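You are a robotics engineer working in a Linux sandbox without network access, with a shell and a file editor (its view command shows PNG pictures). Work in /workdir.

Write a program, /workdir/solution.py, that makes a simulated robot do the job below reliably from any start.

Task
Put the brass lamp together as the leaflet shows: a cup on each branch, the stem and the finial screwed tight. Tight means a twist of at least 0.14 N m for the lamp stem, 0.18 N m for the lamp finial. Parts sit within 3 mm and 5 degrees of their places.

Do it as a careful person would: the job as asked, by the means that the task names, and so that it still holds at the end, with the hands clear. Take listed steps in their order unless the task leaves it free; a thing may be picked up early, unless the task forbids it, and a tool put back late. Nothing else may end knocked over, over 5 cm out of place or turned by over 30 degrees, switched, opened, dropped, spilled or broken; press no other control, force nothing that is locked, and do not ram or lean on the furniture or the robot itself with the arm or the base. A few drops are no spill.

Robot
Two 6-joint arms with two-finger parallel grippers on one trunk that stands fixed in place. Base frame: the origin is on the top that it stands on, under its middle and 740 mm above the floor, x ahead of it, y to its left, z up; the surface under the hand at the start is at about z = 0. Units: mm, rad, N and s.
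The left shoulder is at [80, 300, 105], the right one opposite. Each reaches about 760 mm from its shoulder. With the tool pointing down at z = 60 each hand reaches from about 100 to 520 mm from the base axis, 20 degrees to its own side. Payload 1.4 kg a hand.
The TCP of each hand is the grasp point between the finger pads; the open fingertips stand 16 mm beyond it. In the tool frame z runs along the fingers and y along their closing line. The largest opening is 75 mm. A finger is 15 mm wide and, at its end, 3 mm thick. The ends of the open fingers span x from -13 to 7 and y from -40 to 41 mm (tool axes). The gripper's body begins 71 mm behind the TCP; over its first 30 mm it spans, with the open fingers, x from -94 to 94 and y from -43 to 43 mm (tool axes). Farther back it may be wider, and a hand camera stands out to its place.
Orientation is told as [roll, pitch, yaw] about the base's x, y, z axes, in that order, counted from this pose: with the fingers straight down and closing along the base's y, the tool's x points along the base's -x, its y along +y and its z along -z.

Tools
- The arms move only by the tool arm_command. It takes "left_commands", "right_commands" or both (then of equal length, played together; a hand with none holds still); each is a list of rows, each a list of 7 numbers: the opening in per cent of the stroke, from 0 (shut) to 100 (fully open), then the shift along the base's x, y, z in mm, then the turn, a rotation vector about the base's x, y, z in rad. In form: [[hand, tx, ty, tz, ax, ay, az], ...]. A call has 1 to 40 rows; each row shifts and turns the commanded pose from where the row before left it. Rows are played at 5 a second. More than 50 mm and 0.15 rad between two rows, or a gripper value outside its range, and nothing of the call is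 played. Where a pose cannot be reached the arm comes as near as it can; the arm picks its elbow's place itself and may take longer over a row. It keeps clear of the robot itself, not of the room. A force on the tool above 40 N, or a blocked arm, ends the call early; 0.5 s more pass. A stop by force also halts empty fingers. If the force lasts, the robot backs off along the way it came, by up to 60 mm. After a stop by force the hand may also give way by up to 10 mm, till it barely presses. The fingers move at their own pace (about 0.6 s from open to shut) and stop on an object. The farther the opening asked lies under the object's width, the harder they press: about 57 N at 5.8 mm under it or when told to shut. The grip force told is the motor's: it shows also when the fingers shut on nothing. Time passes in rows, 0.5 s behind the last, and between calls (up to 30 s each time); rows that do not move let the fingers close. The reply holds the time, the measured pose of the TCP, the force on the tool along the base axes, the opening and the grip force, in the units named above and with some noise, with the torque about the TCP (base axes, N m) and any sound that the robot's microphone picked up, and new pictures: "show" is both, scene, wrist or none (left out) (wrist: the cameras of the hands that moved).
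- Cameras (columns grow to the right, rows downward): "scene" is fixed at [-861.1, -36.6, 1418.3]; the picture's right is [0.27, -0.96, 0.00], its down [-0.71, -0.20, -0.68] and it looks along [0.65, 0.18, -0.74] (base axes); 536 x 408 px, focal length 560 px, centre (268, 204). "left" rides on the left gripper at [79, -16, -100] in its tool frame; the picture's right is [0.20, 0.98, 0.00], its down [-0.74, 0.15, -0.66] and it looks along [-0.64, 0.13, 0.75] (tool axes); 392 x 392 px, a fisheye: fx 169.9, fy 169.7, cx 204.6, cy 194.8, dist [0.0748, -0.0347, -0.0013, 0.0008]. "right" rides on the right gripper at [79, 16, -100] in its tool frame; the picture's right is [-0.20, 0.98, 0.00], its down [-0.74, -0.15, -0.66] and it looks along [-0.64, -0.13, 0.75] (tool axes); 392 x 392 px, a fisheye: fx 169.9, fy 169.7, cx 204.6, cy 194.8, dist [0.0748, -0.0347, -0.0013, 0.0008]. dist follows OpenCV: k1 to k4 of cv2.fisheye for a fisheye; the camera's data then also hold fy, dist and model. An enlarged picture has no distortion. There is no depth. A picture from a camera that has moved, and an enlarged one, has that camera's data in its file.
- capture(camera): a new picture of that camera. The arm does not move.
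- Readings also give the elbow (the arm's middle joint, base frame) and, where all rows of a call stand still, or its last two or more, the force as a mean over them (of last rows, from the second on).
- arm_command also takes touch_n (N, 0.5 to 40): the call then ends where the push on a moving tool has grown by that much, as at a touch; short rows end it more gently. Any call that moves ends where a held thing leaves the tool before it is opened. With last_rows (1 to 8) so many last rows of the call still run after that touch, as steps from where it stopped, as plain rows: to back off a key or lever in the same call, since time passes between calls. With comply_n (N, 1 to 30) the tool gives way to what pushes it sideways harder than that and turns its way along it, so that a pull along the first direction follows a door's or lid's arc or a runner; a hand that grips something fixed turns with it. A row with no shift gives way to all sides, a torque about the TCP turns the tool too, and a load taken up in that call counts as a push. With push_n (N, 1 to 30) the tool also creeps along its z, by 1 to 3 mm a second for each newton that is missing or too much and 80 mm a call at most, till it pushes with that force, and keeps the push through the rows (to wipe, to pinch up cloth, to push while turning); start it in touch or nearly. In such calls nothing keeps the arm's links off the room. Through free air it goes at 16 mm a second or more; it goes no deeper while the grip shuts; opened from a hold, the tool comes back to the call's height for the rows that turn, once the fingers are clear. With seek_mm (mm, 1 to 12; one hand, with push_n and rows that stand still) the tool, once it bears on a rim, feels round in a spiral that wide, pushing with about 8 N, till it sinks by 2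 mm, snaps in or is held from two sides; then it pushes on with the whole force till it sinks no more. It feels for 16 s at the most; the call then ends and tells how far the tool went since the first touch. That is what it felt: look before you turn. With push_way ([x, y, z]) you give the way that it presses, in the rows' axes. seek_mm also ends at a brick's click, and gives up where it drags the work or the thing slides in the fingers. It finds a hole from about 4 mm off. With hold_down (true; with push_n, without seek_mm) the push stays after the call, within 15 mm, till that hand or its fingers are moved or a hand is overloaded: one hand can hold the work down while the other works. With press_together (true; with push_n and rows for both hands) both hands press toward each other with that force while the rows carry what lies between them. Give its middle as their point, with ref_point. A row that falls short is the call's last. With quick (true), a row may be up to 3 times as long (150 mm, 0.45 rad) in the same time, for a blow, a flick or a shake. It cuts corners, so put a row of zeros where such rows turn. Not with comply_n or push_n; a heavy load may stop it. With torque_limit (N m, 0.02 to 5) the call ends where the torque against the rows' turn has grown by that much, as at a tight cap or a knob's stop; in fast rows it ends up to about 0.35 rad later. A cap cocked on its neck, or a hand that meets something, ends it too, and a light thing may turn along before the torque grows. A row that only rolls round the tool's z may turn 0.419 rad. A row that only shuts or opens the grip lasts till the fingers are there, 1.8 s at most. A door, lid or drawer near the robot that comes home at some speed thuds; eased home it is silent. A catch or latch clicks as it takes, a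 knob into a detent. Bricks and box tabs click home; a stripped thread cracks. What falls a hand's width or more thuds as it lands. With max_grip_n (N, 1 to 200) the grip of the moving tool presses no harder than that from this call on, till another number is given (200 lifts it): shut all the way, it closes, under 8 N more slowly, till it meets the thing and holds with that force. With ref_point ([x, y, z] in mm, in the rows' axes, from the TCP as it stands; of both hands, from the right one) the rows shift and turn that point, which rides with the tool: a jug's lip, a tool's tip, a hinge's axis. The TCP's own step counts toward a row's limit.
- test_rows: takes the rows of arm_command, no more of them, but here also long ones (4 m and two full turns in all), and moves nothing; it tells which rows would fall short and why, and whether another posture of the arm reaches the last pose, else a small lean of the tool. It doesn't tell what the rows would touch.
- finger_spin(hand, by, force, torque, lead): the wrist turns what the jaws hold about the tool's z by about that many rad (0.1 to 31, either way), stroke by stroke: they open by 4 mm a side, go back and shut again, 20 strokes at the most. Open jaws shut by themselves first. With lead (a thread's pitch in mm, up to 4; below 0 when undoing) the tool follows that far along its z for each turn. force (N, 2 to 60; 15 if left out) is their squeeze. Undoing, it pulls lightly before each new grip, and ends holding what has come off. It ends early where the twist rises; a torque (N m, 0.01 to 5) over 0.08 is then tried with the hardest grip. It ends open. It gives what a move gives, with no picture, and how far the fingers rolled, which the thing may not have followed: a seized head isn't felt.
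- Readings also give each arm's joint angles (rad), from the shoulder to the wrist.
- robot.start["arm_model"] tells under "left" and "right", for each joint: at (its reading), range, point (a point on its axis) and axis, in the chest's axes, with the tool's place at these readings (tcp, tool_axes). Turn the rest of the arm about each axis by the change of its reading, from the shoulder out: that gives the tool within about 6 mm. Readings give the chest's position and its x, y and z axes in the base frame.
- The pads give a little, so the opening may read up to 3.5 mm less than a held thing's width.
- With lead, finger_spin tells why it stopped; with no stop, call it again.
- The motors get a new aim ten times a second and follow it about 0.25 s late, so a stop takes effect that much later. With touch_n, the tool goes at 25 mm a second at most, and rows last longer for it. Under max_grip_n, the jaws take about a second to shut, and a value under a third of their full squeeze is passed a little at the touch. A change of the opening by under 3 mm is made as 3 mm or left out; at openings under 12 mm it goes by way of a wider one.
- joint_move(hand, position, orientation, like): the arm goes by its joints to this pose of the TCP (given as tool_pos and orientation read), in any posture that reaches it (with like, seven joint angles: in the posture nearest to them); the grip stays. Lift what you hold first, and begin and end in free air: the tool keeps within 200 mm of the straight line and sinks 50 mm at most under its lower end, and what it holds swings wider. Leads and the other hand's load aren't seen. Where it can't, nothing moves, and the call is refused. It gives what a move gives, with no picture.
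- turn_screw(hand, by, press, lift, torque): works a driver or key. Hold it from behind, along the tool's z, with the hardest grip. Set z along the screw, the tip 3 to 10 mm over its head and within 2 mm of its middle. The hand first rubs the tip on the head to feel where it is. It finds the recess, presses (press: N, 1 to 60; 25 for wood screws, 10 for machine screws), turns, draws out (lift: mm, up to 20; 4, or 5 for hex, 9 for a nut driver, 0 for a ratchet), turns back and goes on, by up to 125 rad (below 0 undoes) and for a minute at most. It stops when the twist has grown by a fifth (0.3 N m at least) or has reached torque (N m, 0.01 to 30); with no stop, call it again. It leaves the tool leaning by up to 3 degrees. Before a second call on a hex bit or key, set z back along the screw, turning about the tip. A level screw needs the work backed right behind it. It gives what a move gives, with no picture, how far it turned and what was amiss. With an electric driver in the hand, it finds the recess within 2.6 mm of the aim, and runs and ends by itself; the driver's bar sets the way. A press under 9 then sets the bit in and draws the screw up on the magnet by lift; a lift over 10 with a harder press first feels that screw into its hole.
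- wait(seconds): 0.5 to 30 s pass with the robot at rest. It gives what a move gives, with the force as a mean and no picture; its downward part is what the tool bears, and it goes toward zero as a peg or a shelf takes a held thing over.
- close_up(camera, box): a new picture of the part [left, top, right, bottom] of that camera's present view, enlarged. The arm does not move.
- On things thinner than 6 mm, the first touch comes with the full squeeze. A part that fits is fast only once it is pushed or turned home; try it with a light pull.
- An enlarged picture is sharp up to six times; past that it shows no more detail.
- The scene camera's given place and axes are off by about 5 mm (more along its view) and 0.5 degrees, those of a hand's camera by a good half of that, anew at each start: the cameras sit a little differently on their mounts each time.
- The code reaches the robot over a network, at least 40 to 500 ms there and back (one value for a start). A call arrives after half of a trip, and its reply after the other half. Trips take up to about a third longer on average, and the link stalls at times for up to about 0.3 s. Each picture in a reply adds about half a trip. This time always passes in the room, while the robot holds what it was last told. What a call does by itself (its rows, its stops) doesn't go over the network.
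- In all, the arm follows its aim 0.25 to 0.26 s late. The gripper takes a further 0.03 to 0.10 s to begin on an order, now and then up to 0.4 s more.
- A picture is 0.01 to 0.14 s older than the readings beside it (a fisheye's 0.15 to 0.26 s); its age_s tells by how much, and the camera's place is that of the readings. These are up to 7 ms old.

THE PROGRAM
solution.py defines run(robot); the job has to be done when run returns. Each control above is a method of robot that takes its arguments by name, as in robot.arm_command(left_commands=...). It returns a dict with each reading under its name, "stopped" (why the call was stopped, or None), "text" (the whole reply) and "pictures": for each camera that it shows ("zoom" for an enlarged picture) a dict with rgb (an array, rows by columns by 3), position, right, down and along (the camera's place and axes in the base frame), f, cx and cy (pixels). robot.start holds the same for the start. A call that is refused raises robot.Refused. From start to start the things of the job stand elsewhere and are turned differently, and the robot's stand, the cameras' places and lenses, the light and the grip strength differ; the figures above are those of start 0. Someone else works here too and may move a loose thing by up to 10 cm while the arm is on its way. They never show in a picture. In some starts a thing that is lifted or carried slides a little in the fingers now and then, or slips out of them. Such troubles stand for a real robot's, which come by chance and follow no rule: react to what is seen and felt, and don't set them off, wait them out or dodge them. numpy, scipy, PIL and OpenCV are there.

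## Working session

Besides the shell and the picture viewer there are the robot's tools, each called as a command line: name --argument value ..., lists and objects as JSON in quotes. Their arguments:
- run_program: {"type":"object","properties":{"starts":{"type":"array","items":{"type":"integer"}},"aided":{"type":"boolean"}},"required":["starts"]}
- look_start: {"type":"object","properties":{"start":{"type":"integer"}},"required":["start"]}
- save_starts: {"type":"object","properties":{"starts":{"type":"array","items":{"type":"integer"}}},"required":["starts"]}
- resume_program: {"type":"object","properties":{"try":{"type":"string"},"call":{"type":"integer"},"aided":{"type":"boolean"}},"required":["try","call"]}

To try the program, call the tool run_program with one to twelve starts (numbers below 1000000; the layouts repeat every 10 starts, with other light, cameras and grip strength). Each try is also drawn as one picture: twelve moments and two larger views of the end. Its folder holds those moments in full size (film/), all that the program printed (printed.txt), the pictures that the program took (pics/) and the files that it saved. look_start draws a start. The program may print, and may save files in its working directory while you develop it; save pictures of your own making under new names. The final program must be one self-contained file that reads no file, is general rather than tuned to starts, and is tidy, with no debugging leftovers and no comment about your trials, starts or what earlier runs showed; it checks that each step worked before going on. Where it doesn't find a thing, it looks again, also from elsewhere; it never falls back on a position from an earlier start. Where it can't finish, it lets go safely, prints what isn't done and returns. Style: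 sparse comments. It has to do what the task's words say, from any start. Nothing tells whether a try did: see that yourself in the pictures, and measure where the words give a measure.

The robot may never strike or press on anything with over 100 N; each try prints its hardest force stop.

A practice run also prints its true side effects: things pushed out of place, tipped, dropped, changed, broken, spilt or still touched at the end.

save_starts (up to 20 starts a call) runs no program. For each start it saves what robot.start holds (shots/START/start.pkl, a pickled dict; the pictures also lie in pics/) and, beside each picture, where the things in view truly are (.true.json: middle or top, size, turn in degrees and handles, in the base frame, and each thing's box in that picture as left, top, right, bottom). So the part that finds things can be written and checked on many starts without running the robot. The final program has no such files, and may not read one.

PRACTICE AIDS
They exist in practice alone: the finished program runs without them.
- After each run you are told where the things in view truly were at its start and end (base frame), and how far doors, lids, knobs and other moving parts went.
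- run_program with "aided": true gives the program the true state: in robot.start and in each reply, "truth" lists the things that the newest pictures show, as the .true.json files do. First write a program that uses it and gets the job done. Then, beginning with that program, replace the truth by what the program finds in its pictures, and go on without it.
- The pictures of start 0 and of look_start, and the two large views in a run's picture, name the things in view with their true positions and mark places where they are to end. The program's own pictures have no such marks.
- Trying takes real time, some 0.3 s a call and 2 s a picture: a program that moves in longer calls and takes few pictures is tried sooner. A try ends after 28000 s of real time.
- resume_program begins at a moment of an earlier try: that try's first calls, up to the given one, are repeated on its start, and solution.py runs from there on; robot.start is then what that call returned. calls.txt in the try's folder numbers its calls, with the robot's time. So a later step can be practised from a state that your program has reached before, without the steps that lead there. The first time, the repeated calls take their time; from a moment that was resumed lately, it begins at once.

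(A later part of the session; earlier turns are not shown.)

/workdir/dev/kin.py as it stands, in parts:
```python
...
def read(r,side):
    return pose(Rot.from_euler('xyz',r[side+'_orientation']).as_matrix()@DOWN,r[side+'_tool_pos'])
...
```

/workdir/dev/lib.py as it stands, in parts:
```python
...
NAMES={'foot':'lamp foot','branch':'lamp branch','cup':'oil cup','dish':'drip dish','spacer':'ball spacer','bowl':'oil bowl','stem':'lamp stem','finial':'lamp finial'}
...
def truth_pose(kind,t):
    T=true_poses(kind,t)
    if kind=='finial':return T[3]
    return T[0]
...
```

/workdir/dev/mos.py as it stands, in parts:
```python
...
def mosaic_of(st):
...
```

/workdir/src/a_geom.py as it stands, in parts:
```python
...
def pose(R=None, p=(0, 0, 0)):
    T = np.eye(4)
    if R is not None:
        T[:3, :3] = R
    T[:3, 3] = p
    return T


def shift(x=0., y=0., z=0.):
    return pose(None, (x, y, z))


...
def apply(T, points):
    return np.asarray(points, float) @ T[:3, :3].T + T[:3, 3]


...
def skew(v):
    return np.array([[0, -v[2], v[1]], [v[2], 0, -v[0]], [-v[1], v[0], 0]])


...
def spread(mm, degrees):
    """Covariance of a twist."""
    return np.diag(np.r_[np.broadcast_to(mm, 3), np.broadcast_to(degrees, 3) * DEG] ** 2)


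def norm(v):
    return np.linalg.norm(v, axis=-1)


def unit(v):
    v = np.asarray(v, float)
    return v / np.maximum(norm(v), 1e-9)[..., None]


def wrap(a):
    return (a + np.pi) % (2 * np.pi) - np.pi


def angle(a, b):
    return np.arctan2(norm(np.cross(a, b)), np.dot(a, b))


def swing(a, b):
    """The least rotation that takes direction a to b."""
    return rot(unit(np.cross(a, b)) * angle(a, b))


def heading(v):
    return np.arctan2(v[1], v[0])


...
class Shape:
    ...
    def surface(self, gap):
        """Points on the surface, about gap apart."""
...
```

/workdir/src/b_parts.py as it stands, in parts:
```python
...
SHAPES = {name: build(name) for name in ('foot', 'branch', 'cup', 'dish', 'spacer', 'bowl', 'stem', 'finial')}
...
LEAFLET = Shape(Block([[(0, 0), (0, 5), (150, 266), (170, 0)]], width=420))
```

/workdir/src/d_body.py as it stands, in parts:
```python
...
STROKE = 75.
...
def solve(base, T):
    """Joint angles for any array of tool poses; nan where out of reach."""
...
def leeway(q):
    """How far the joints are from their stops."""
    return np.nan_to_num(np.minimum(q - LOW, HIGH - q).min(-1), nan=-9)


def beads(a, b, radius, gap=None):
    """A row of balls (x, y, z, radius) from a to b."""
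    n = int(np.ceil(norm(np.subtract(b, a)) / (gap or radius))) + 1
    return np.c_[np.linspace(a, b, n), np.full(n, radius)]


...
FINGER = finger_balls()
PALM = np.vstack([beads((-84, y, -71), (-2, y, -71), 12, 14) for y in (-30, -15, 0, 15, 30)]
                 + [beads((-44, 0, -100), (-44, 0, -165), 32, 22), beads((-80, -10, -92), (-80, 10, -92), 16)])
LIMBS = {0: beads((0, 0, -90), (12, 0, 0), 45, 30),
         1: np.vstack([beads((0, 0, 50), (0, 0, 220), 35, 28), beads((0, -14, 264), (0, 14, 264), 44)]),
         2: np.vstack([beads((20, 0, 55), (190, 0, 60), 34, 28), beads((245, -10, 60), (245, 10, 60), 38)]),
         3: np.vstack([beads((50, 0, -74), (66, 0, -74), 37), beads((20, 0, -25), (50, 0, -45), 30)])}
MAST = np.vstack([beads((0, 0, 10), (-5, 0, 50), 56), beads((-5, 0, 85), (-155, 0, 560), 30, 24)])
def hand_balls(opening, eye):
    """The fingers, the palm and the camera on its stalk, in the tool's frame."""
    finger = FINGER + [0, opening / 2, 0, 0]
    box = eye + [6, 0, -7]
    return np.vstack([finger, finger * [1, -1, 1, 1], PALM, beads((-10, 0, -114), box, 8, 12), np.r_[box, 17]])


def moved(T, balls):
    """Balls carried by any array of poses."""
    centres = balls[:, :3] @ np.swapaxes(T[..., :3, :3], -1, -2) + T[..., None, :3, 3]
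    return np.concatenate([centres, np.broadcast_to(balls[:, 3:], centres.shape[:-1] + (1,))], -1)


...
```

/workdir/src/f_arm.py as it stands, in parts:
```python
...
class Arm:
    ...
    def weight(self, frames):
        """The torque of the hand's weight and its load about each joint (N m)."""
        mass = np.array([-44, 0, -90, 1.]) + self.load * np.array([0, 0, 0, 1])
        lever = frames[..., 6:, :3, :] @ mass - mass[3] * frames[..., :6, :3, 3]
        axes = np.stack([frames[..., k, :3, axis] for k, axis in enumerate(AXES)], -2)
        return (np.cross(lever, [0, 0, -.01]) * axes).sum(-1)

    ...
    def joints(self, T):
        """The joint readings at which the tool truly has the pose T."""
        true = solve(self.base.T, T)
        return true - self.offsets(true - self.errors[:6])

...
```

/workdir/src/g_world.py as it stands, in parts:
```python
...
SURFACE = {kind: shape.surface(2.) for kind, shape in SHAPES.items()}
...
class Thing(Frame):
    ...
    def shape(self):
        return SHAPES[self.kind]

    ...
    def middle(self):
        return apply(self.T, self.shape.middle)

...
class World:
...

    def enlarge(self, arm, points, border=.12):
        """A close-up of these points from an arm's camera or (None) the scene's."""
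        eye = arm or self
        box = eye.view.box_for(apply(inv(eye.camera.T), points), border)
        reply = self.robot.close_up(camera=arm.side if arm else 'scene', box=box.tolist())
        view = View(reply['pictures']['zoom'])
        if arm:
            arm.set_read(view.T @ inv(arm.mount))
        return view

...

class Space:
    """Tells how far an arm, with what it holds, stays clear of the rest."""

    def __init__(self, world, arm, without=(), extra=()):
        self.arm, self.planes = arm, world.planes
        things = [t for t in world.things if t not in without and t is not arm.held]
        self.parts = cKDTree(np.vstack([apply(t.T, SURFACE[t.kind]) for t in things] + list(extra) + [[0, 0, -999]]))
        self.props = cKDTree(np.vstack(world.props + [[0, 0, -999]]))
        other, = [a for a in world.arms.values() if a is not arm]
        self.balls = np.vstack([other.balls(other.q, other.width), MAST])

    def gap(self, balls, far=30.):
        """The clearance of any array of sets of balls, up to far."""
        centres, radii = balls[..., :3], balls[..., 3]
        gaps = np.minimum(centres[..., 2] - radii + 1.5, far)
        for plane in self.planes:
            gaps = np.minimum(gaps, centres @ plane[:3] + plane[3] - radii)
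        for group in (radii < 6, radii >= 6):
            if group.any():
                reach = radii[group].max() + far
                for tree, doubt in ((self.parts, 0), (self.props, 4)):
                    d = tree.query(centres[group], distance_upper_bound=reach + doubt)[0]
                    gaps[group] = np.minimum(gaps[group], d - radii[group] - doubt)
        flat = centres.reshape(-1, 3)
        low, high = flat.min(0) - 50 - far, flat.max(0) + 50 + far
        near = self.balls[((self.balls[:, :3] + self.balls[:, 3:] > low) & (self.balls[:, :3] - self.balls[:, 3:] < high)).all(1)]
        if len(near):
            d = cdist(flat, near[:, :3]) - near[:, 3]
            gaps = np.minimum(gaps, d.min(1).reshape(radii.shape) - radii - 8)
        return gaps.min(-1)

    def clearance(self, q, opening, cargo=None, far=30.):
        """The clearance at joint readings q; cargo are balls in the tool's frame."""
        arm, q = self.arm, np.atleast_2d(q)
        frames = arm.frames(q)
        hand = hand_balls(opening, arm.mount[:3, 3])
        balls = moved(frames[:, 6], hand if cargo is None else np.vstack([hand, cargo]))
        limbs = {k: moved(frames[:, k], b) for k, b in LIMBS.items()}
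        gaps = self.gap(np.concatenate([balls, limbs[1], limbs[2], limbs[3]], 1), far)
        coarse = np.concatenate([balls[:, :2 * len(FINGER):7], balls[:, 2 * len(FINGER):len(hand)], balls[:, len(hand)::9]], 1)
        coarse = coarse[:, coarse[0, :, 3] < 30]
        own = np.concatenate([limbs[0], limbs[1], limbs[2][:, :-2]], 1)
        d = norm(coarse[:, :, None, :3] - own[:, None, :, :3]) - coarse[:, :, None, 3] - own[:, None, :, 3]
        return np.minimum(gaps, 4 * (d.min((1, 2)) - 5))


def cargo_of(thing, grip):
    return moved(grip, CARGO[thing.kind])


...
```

View /workdir/view/a.png

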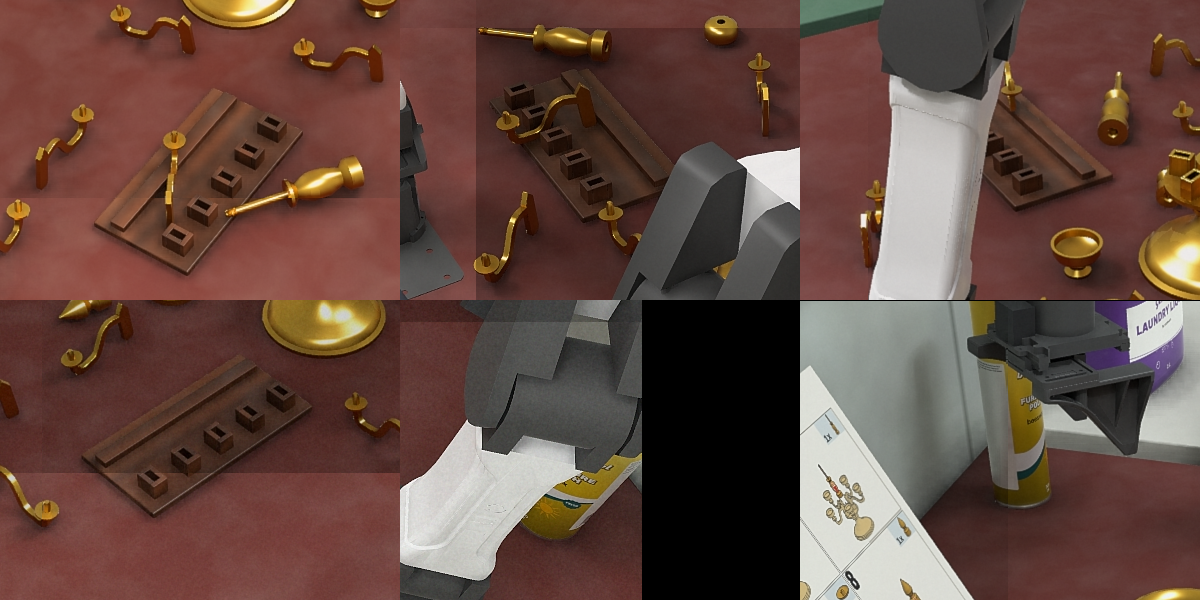

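```bash
cd /workdir
python - <<'E'
s=open('src/b_parts.py').read()
s=s.replace("\nMASS =",'''

def resting(kind, down, weight):
    """The pose of a part on the table, on the face of its hull that lies this way from its centre of weight."""
    hull = SHAPES[kind].hull
    faces = ConvexHull(hull).equations
    normal = faces[np.argmax(faces[:, :3] @ down / -(faces[:, :3] @ weight + faces[:, 3])), :3]
    if kind != 'branch':
        normal = np.array([np.hypot(*normal[:2]), 0, normal[2]])
    R = swing(normal, -EZ) if normal[2] < .99 else rx(np.pi)
    return pose(R, np.r_[-(R @ SHAPES[kind].middle)[:2], -(hull @ R[2]).min()])


# how each part may lie about; the first way is upright
RESTS = {kind: [resting(kind, down, np.array(weight)) for down in downs] for kind, weight, downs in (
    ('foot', (0, 0, 30), [-EZ]), ('branch', (36, 0, 25), [-EZ, EY, -EY]), ('cup', (0, 0, 17), [-EZ, EZ, EX]),
    ('dish', (0, 0, 4), [-EZ, EZ]), ('spacer', (0, 0, 11), [-EZ, EX]), ('bowl', (0, 0, 8), [-EZ, EZ]),
    ('stem', (0, 0, 40), [-EZ, EX]), ('finial', (0, 0, 20), [-EZ, EX]))}
MASS =''')
open('src/b_parts.py','w').write(s)

s=open('src/g_world.py').read()
a=s.index('class Space:');b=s.index('def cargo_of')
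s=s[:a]+'''class Space:
    """Tells how far an arm, with what it holds, stays clear of the rest."""

    def __init__(self, world, arm, without=(), extra=()):
        self.arm, self.planes = arm, world.planes
        things = [t for t in world.things if t not in without and t is not arm.held]
        self.parts = cKDTree(np.vstack([apply(t.T, SURFACE[t.kind]) for t in things] + list(extra) + [[0, 0, -999]]))
        self.props = cKDTree(np.vstack(world.props + [[0, 0, -999]]))
        other = world.other(arm)
        self.balls = MAST if other in without else np.vstack([other.balls(other.q, other.width), MAST])

    def gap(self, balls, far=30.):
        """The clearance of any array of sets of balls, up to far."""
        centres, radii = balls[..., :3], balls[..., 3]
        gaps = np.minimum(centres[..., 2] - radii + 1.5, far)
        for plane in self.planes:
            gaps = np.minimum(gaps, centres @ plane[:3] + plane[3] - radii)
        for group in (radii < 6, radii >= 6):
            if group.any():
                reach = radii[group].max() + far
                for tree, doubt in ((self.parts, 0), (self.props, 4)):
                    d = tree.query(centres[group], distance_upper_bound=reach + doubt)[0]
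                    gaps[group] = np.minimum(gaps[group], d - radii[group] - doubt)
        flat = centres.reshape(-1, 3)
        low, high = flat.min(0) - 50 - far, flat.max(0) + 50 + far
        near = self.balls[((self.balls[:, :3] + self.balls[:, 3:] > low) & (self.balls[:, :3] - self.balls[:, 3:] < high)).all(1)]
        if len(near):
            d = cdist(flat, near[:, :3]) - near[:, 3]
            gaps = np.minimum(gaps, d.min(1).reshape(radii.shape) - radii - 8)
        return gaps.min(-1)

    def clearance(self, q, opening, cargo=None, far=30.):
        """The clearance at joint readings q; cargo are balls in the tool's frame."""
        arm, q = self.arm, np.atleast_2d(q)
        frames = arm.frames(q)
        hand = hand_balls(opening, arm.mount[:3, 3])
        balls = moved(frames[:, 6], hand if cargo is None else np.vstack([hand, cargo]))
        limbs = {k: moved(frames[:, k], b) for k, b in LIMBS.items()}
        gaps = self.gap(np.concatenate([balls, limbs[1], limbs[2], limbs[3]], 1), far)
        coarse = np.concatenate([balls[:, :2 * len(FINGER):7], balls[:, 2 * len(FINGER):len(hand)], balls[:, len(hand)::9]], 1)
        coarse = coarse[:, coarse[0, :, 3] < 30]
        own = np.concatenate([limbs[0], limbs[1], limbs[2][:, :-2]], 1)
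        d = norm(coarse[:, :, None, :3] - own[:, None, :, :3]) - coarse[:, :, None, 3] - own[:, None, :, 3]
        return np.minimum(gaps, 4 * (d.min((1, 2)) - 5))


'''+s[b:]
s=s.replace('''    def enlarge(self''','''    def other(self, arm):
        return next(a for a in self.arms.values() if a is not arm)

    def enlarge(self''')
open('src/g_world.py','w').write(s)
s=open('src/d_body.py').read()
s=s.replace('''    finger = FINGER + [0, opening / 2, 0, 0]
    box = eye + [6, 0, -7]
    return np.vstack([finger, finger * [1, -1, 1, 1], PALM, beads((-10, 0, -114), box, 8, 12), np.r_[box, 17]])
''','''    finger = FINGER + [0, opening / 2, 0, 0]
    stalk = np.array([-10, 0, -114, 8]) + np.arange(9)[:, None] / 8 * np.r_[eye + [16, 0, 107], 0]
    stalk[-1, 3] = 17
    return np.vstack([finger, finger * [1, -1, 1, 1], PALM, stalk])
''')
open('src/d_body.py','w').write(s)
E
cat > src/i_grasps.py <<'E'
# ---------------------------------------------------------------- choosing grasps

# where a part may be pinched: point, closing line, width, merit
PINCHES = dict(
    branch=[((0, 0, 39), EY, 5.6, 6), ((21, 0, 39), EY, 5.6, 2), ((76.3, 0, 27), EY, 5.6, -2), ((76.3, 0, 26), EX, 7.4, -3),
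            ((0, 0, 20), EX, 13.7, -2), ((21, 0, 39.3), EZ, 7.4, -2), ((59, 0, 11.8), EZ, 7.3, -2)],
    cup=[((0, 0, 28.5), EY, 45.5, 4), ((0, 0, 3), EY, 23.8, -6)],
    dish=[((0, 0, 6), EY, 59, 4)],
    spacer=[((0, 0, 11), EY, 35.6, 4), ((11, 0, 11), EZ, 22, -3)],
    bowl=[((0, 0, 16), EY, 22, 4)],
    stem=[((0, 0, 46), EY, 29, 4), ((0, 0, 74), EY, 27.8, 0), ((0, 0, 6), EY, 32, -4), ((0, 0, 100), EY, 7, -9)],
    finial=[((0, 0, 8), EY, 26, 4), ((0, 0, 32), EY, 23.6, 1)],
)
# where on the pads: point in the tool's frame, merit
PADS = (((1, 0, 4), 2), ((3, 0, 9), 1), ((4.5, 0, 12.5), -1))
SPINS = np.array([pose(rz(a)) for a in np.arange(0, 360, 10) * DEG])
SKEWS = np.array([0, -12, 12, -24, 24]) * DEG
PLAY = 16.


class Grasps:
    """Tool poses G in a part's frame that pinch it."""

    def __init__(self, kind, G, width, merit):
        self.kind, self.G, self.width, self.merit = kind, np.array(G), np.array(width), np.array(merit)

    def only(self, which):
        return Grasps(self.kind, self.G[which], self.width[which], self.merit[which])


def grasps_of(kind):
    rows, tree = [], cKDTree(SURFACE[kind])
    for point, closing, width, merit in PINCHES[kind]:
        balls = hand_balls(width + 7, np.array([79, 0, -100]))
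        for line in (closing, -closing) if kind == 'branch' or closing is EZ else (closing,):
            for a in np.arange(0, 360, 10) * DEG:
                ahead = rot(line * a) @ np.roll(closing, 1)
                R = np.c_[np.cross(line, ahead), line, ahead]
                shown = R[:, 0] @ (SHAPES[kind].middle - point) > 15
                for pad, bonus in PADS:
                    G = pose(R, point - R @ pad)
                    b = moved(G, balls)
                    if (tree.query(b[:, :3], distance_upper_bound=40)[0] - b[:, 3]).min() > 2.5:
                        rows.append((G, width, merit + bonus + 1.5 * shown))
    return Grasps(kind, *zip(*rows))


GRASPS = {kind: grasps_of(kind) for kind in PINCHES}


def backed(T, distance):
    """Tool poses drawn back from a part, between straight up and along the fingers."""
    up = EZ - T[..., :3, 1] * T[..., 2:3, 1]
    B = T.copy()
    B[..., :3, 3] += distance * unit(.8 * up - T[..., :3, 2])
    return B


def raised(T, height):
    return shift(z=height) @ T


class Stop:
    """The ways an arm can come to a part at the pose T with open fingers, and lift it by rise.

    tools[g, s] is grasp g in its variant s: spun about a round part, or askew on one that will turn into line."""

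    def __init__(self, space, grasps, T, rise, askew=False):
        self.space, self.arm, self.grasps, self.T, self.rise = space, space.arm, grasps, T, rise
        kind = grasps.kind
        if kind != 'branch':
            T = T @ pose(rz(heading(T[2, :2]))) @ SPINS
        tools = T.reshape(-1, 4, 4) @ grasps.G[:, None]
        self.skew = np.zeros(tools.shape[1])
        if askew and (kind == 'branch' or kind in ('stem', 'finial') and abs(self.T[2, 2]) < .5):
            pinch = tools[..., :3, :] @ [3, 0, 9, 1]
            self.skew = np.repeat(SKEWS, tools.shape[1])
            tools = np.concatenate([pose(rz(a)) @ tools + np.pad((pinch - pinch @ rz(a).T)[..., None], [(0, 0), (0, 0), (0, 1), (3, 0)])
                                    for a in SKEWS], 1)
        self.tools, self.hope, self.known = tools, np.full(tools.shape[:2], -np.inf), {}
        may = np.nonzero((tools[..., 2, :] @ [-44, 0, -120, 1] > 36) & (tools[..., 2, 3] > 2) & (np.abs(tools[..., 2, 1]) < .8))
        room = np.full(len(may[0]), 9.)
        for way in (lambda t: raised(t, rise), lambda t: backed(t, 30), lambda t: t):
            may, room = tuple(k[room > .05] for k in may), room[room > .05]
            q = solve(self.arm.base.T, way(tools[may])) - self.arm.errors[:6]
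            room = np.minimum(room, leeway(q))
        self.hope[may] = np.where(room > .05, 16 * np.minimum(room, .25) - 8 * np.abs(tools[may][:, 2, 1]) - 1.5 * np.abs(q[:, 4] - 1.57)
                                  - .6 * np.abs(q[:, 5]) - 18 * np.abs(self.skew[may[1]]), -np.inf)

    def opening(self, g, s):
        return min(self.grasps.width[g] + PLAY + 30 * abs(self.skew[s]), STROKE)

    def gap(self, g, s):
        if (g, s) not in self.known:
            T, opening = self.tools[g, s], self.opening(g, s)
            way = np.array([T, backed(T, 10), backed(T, 30), raised(T, self.rise)])
            balls = moved(inv(self.T) @ way[:3], hand_balls(opening, self.arm.mount[:3, 3]))
            gap = (TREES[self.grasps.kind].query(balls[..., :3], distance_upper_bound=30)[0] - balls[..., 3]).min() * 1.5
            for part in (way[:1], way[2:]):
                if gap > 2.5:
                    q = self.arm.joints(part)
                    gap = min(gap, self.space.clearance(q, opening, far=10).min()) if leeway(q).min() > .03 else 0
            self.known[g, s] = gap
        return self.known[g, s]

    def best(self, g, least=-np.inf):
        """The score and the variant that suit grasp g best."""
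        top, variant = least, None
        for s in np.argsort(-self.hope[g])[:24]:
            if self.hope[g, s] + 7 <= top + .5 or self.hope[g, s] == -np.inf:
                break
            gap = self.gap(g, s)
            if gap > 2.5 and self.hope[g, s] + .7 * gap > top:
                top, variant = self.hope[g, s] + .7 * gap, s
        return top, variant


class Leg:
    """One carry: the grasp g that serves best at both stops, with its variants i and j."""

    def __init__(self, first, second, least=-20.):
        self.first, self.second, self.arm, self.score, self.g = first, second, first.arm, least, None
        merit, onward = first.grasps.merit, second.hope.max(1)
        hope = merit + first.hope.max(1) + onward
        for g in np.argsort(-hope):
            if hope[g] + 14 <= self.score + 1:
                break
            a, i = first.best(g, self.score - merit[g] - onward[g] - 7)
            if i is not None:
                b, j = second.best(g, self.score - merit[g] - a)
                if j is not None:
                    self.score, self.g, self.i, self.j = merit[g] + a + b, g, i, j

    def __bool__(self):
        return self.g is not None
E
sed -i 's/^CARGO = /TREES = {kind: cKDTree(points) for kind, points in SURFACE.items()}\nCARGO = /' src/g_world.py
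sed -i 's/rows, tree = \[\], cKDTree(SURFACE\[kind\])/rows, tree = [], TREES[kind]/' src/i_grasps.py
cat > dev/sim.py <<'E'
from lib import *
import json
class Fake:
    def __init__(s,n):s.start=pickle.load(open(f'/workdir/shots/{n}/start.pkl','rb'))
LEAF={1:(463,60,-44),4:(582,33,-40.5),6:(535,81,-1),8:(478.5,88,-47),9:(496,31,-46.6)}
def fake_world(n):
    w=World(Fake(n));K={v:k for k,v in NAMES.items()}
    for t in json.load(open(f'/workdir/dev/layout{n}.json')):
        if t['name'] in K:
            k=K[t['name']];w.things.append(Thing(w.belief,k,truth_pose(k,t),spread(1,1)))
    w.foot=[t for t in w.things if t.kind=='foot'][0]
    x,y,a=LEAF.get(n,(500,50,-45))
    T=pose(rz(a*DEG),(x,y,0));w.planes.append(np.r_[-T[:3,0],T[:3,0]@T[:3,3]+200]);w.props.append(apply(T,LEAFLET.surface(6.)))
    return w
if __name__=='__main__':
    for k,v in RESTS.items():print(k,[(round(angle(T[:3,2],EZ)/DEG,1),T[:3,3].round(1)) for T in v],k in GRASPS and len(GRASPS[k].G))
    for n in range(10):
        w=fake_world(n);out=[];t0=time.time()
        for t in w.things:
            if t.kind=='foot':continue
            sc=[]
            for a in w.arms.values():
                S=Stop(Space(w,a,[t,w.other(a)]),GRASPS[t.kind],t.T,25,True);m=S.grasps.merit;top=-99
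                for g in np.argsort(-m-S.hope.max(1)):
                    if m[g]+S.hope[g].max()+7<top:break
                    v,s=S.best(g)
                    if s is not None:top=max(top,v+m[g])
                sc.append(top)
            if max(sc)<8 or sc[0]<0:out.append('%s(%d,%d|%d yaw%d) %.0f/%.0f'%(t.kind,*t.middle[:2],norm(t.middle[:2]-[60,300]),wrap(heading(t.T[:3,0 if t.kind=='branch' else 2])-heading(t.middle[:2]-[60,300]))/DEG,*sc))
        print(n,len(w.things),'%.1fs'%(time.time()-t0),*out)
E
cd dev; export OMP_NUM_THREADS=1; time python sim.py
```

```text
foot [(np.float64(0.0), array([-0., -0., -0.]))] False
branch [(np.float64(7.4), array([-43.2,  -0. ,   0.6])), (np.float64(90.0), array([-37.3, -29.8,   3.5])), (np.float64(90.0), array([-37.3,  29.8,   3.5]))] 590
cup [(np.float64(0.0), array([-0., -0., -0.])), (np.float64(180.0), array([-0. ,  0. , 31.9])), (np.float64(66.9), array([-14.7,  -0. ,  11.1]))] 163
dish [(np.float64(0.0), array([-0., -0., -0.])), (np.float64(180.0), array([-0.,  0., 10.]))] 108
spacer [(np.float64(0.0), array([-0., -0., -0.])), (np.float64(76.9), array([-10.7,  -0. ,  14.8]))] 324
bowl [(np.float64(0.0), array([-0., -0., -0.])), (np.float64(180.0), array([-0. ,  0. , 22.1]))] 23
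stem [(np.float64(0.0), array([-0., -0., -0.])), (np.float64(91.9), array([-69.4,  -0. ,  16.4]))] 329
finial [(np.float64(0.0), array([-0., -0., -0.])), (np.float64(92.8), array([-29. ,  -0. ,  13.7]))] 216
0 16 5.4s
1 16 6.2s finial(674,535|657 yaw101) -99/-99
2 16 5.2s branch(796,356|738 yaw36) 8/-99 branch(663,507|637 yaw-85) -99/-99 stem(690,349|631 yaw-117) 7/-99 finial(806,266|746 yaw-105) -99/-99
3 16 8.6s branch(772,394|718 yaw138) -99/-99 branch(740,250|681 yaw95) -99/-99 branch(595,280|535 yaw-164) 5/-99 finial(586,120|555 yaw-129) -99/-99
4 16 5.9s branch(761,364|703 yaw135) -99/-99 branch(662,557|654 yaw99) -99/-99
5 16 5.0s finial(800,355|742 yaw128) -99/-99
6 16 3.8s cup(428,-344|741 yaw60) -99/17 bowl(537,-231|713 yaw48) -99/14
7 16 7.2s
8 16 5.3s branch(615,607|634 yaw-92) -99/-99
9 16 6.3s
real	1m0.509s
user	1m0.377s
sys	0m0.112s
```

```bash
cd /workdir; python - <<'E'
s=open('src/i_grasps.py').read()
s=s.replace("((59, 0, 11.8), EZ, 7.3, -2)],","((59, 0, 11.8), EZ, 7.3, -2)]\n    + [((76.3, 0, 43.5), rz(a * DEG) @ EX, 7.1, -7) for a in range(0, 180, 30)],")
s=s.replace("((0, 0, 32), EY, 23.6, 1)]","((0, 0, 32), EY, 23.6, 1), ((0, 0, 29), EZ, 58, -7)]")
s=s.replace("rot(line * a) @ np.roll(closing, 1)","rot(line * a) @ (EX if closing is EZ else EZ)")
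open('src/i_grasps.py','w').write(s)
E
cd dev; cat > reach.py <<'E'
from sim import *
w=World(Fake(8));a=w.arms['left'];sp=Space(w,a,[w.arms['right']])
def ok(kind,T):
    S=Stop(sp,GRASPS[kind],T,25,True);m=S.grasps.merit
    for g in np.argsort(-m-S.hope.max(1)):
        if S.hope[g].max()==-np.inf:return None
        v,s=S.best(g)
        if s is not None:return S,g,s
for kind,rest,yaws in (('finial',1,range(0,360,30)),('branch',0,range(0,360,30)),('branch',1,range(0,360,45)),('stem',1,range(0,360,45)),('cup',0,[0]),('dish',0,[0]),('spacer',0,[0]),('bowl',0,[0])):
    out=[]
    for y in yaws:
        lo,hi=450,810;r=None
        while hi-lo>8:
            m=(lo+hi)/2;x=ok(kind,pose(rz(y*DEG),(60+m,300,0))@RESTS[kind][rest])
            if x:lo=m;r=x
            else:hi=m
        out.append('%d:%d(%d)'%(y,lo,r[0].grasps.width[r[1]] if r else 0))
    print(kind,rest,len(GRASPS[kind].G),*out)
E
export OMP_NUM_THREADS=1; time python reach.py
```

```text
finial 1 432 0:691(26) 30:703(26) 60:675(58) 90:680(58) 120:680(58) 150:691(23) 180:697(23) 210:708(23) 240:680(23) 270:680(58) 300:675(58) 330:703(26)
branch 0 714 0:759(5) 30:753(5) 60:691(5) 90:714(7) 120:731(7) 150:731(7) 180:742(7) 210:731(7) 240:731(7) 270:714(7) 300:691(5) 330:753(5)
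branch 1 714 0:680(7) 45:663(7) 90:551(7) 135:652(7) 180:675(7) 225:618(7) 270:630(7) 315:652(7)
stem 1 329 0:748(32) 45:731(32) 90:680(7) 135:742(7) 180:736(7) 225:759(7) 270:680(7) 315:731(32)
cup 0 163 0:714(45)
dish 0 108 0:680(59)
spacer 0 324 0:680(35)
bowl 0 23 0:675(22)
real	1m37.814s
user	1m37.683s
sys	0m0.096s
```

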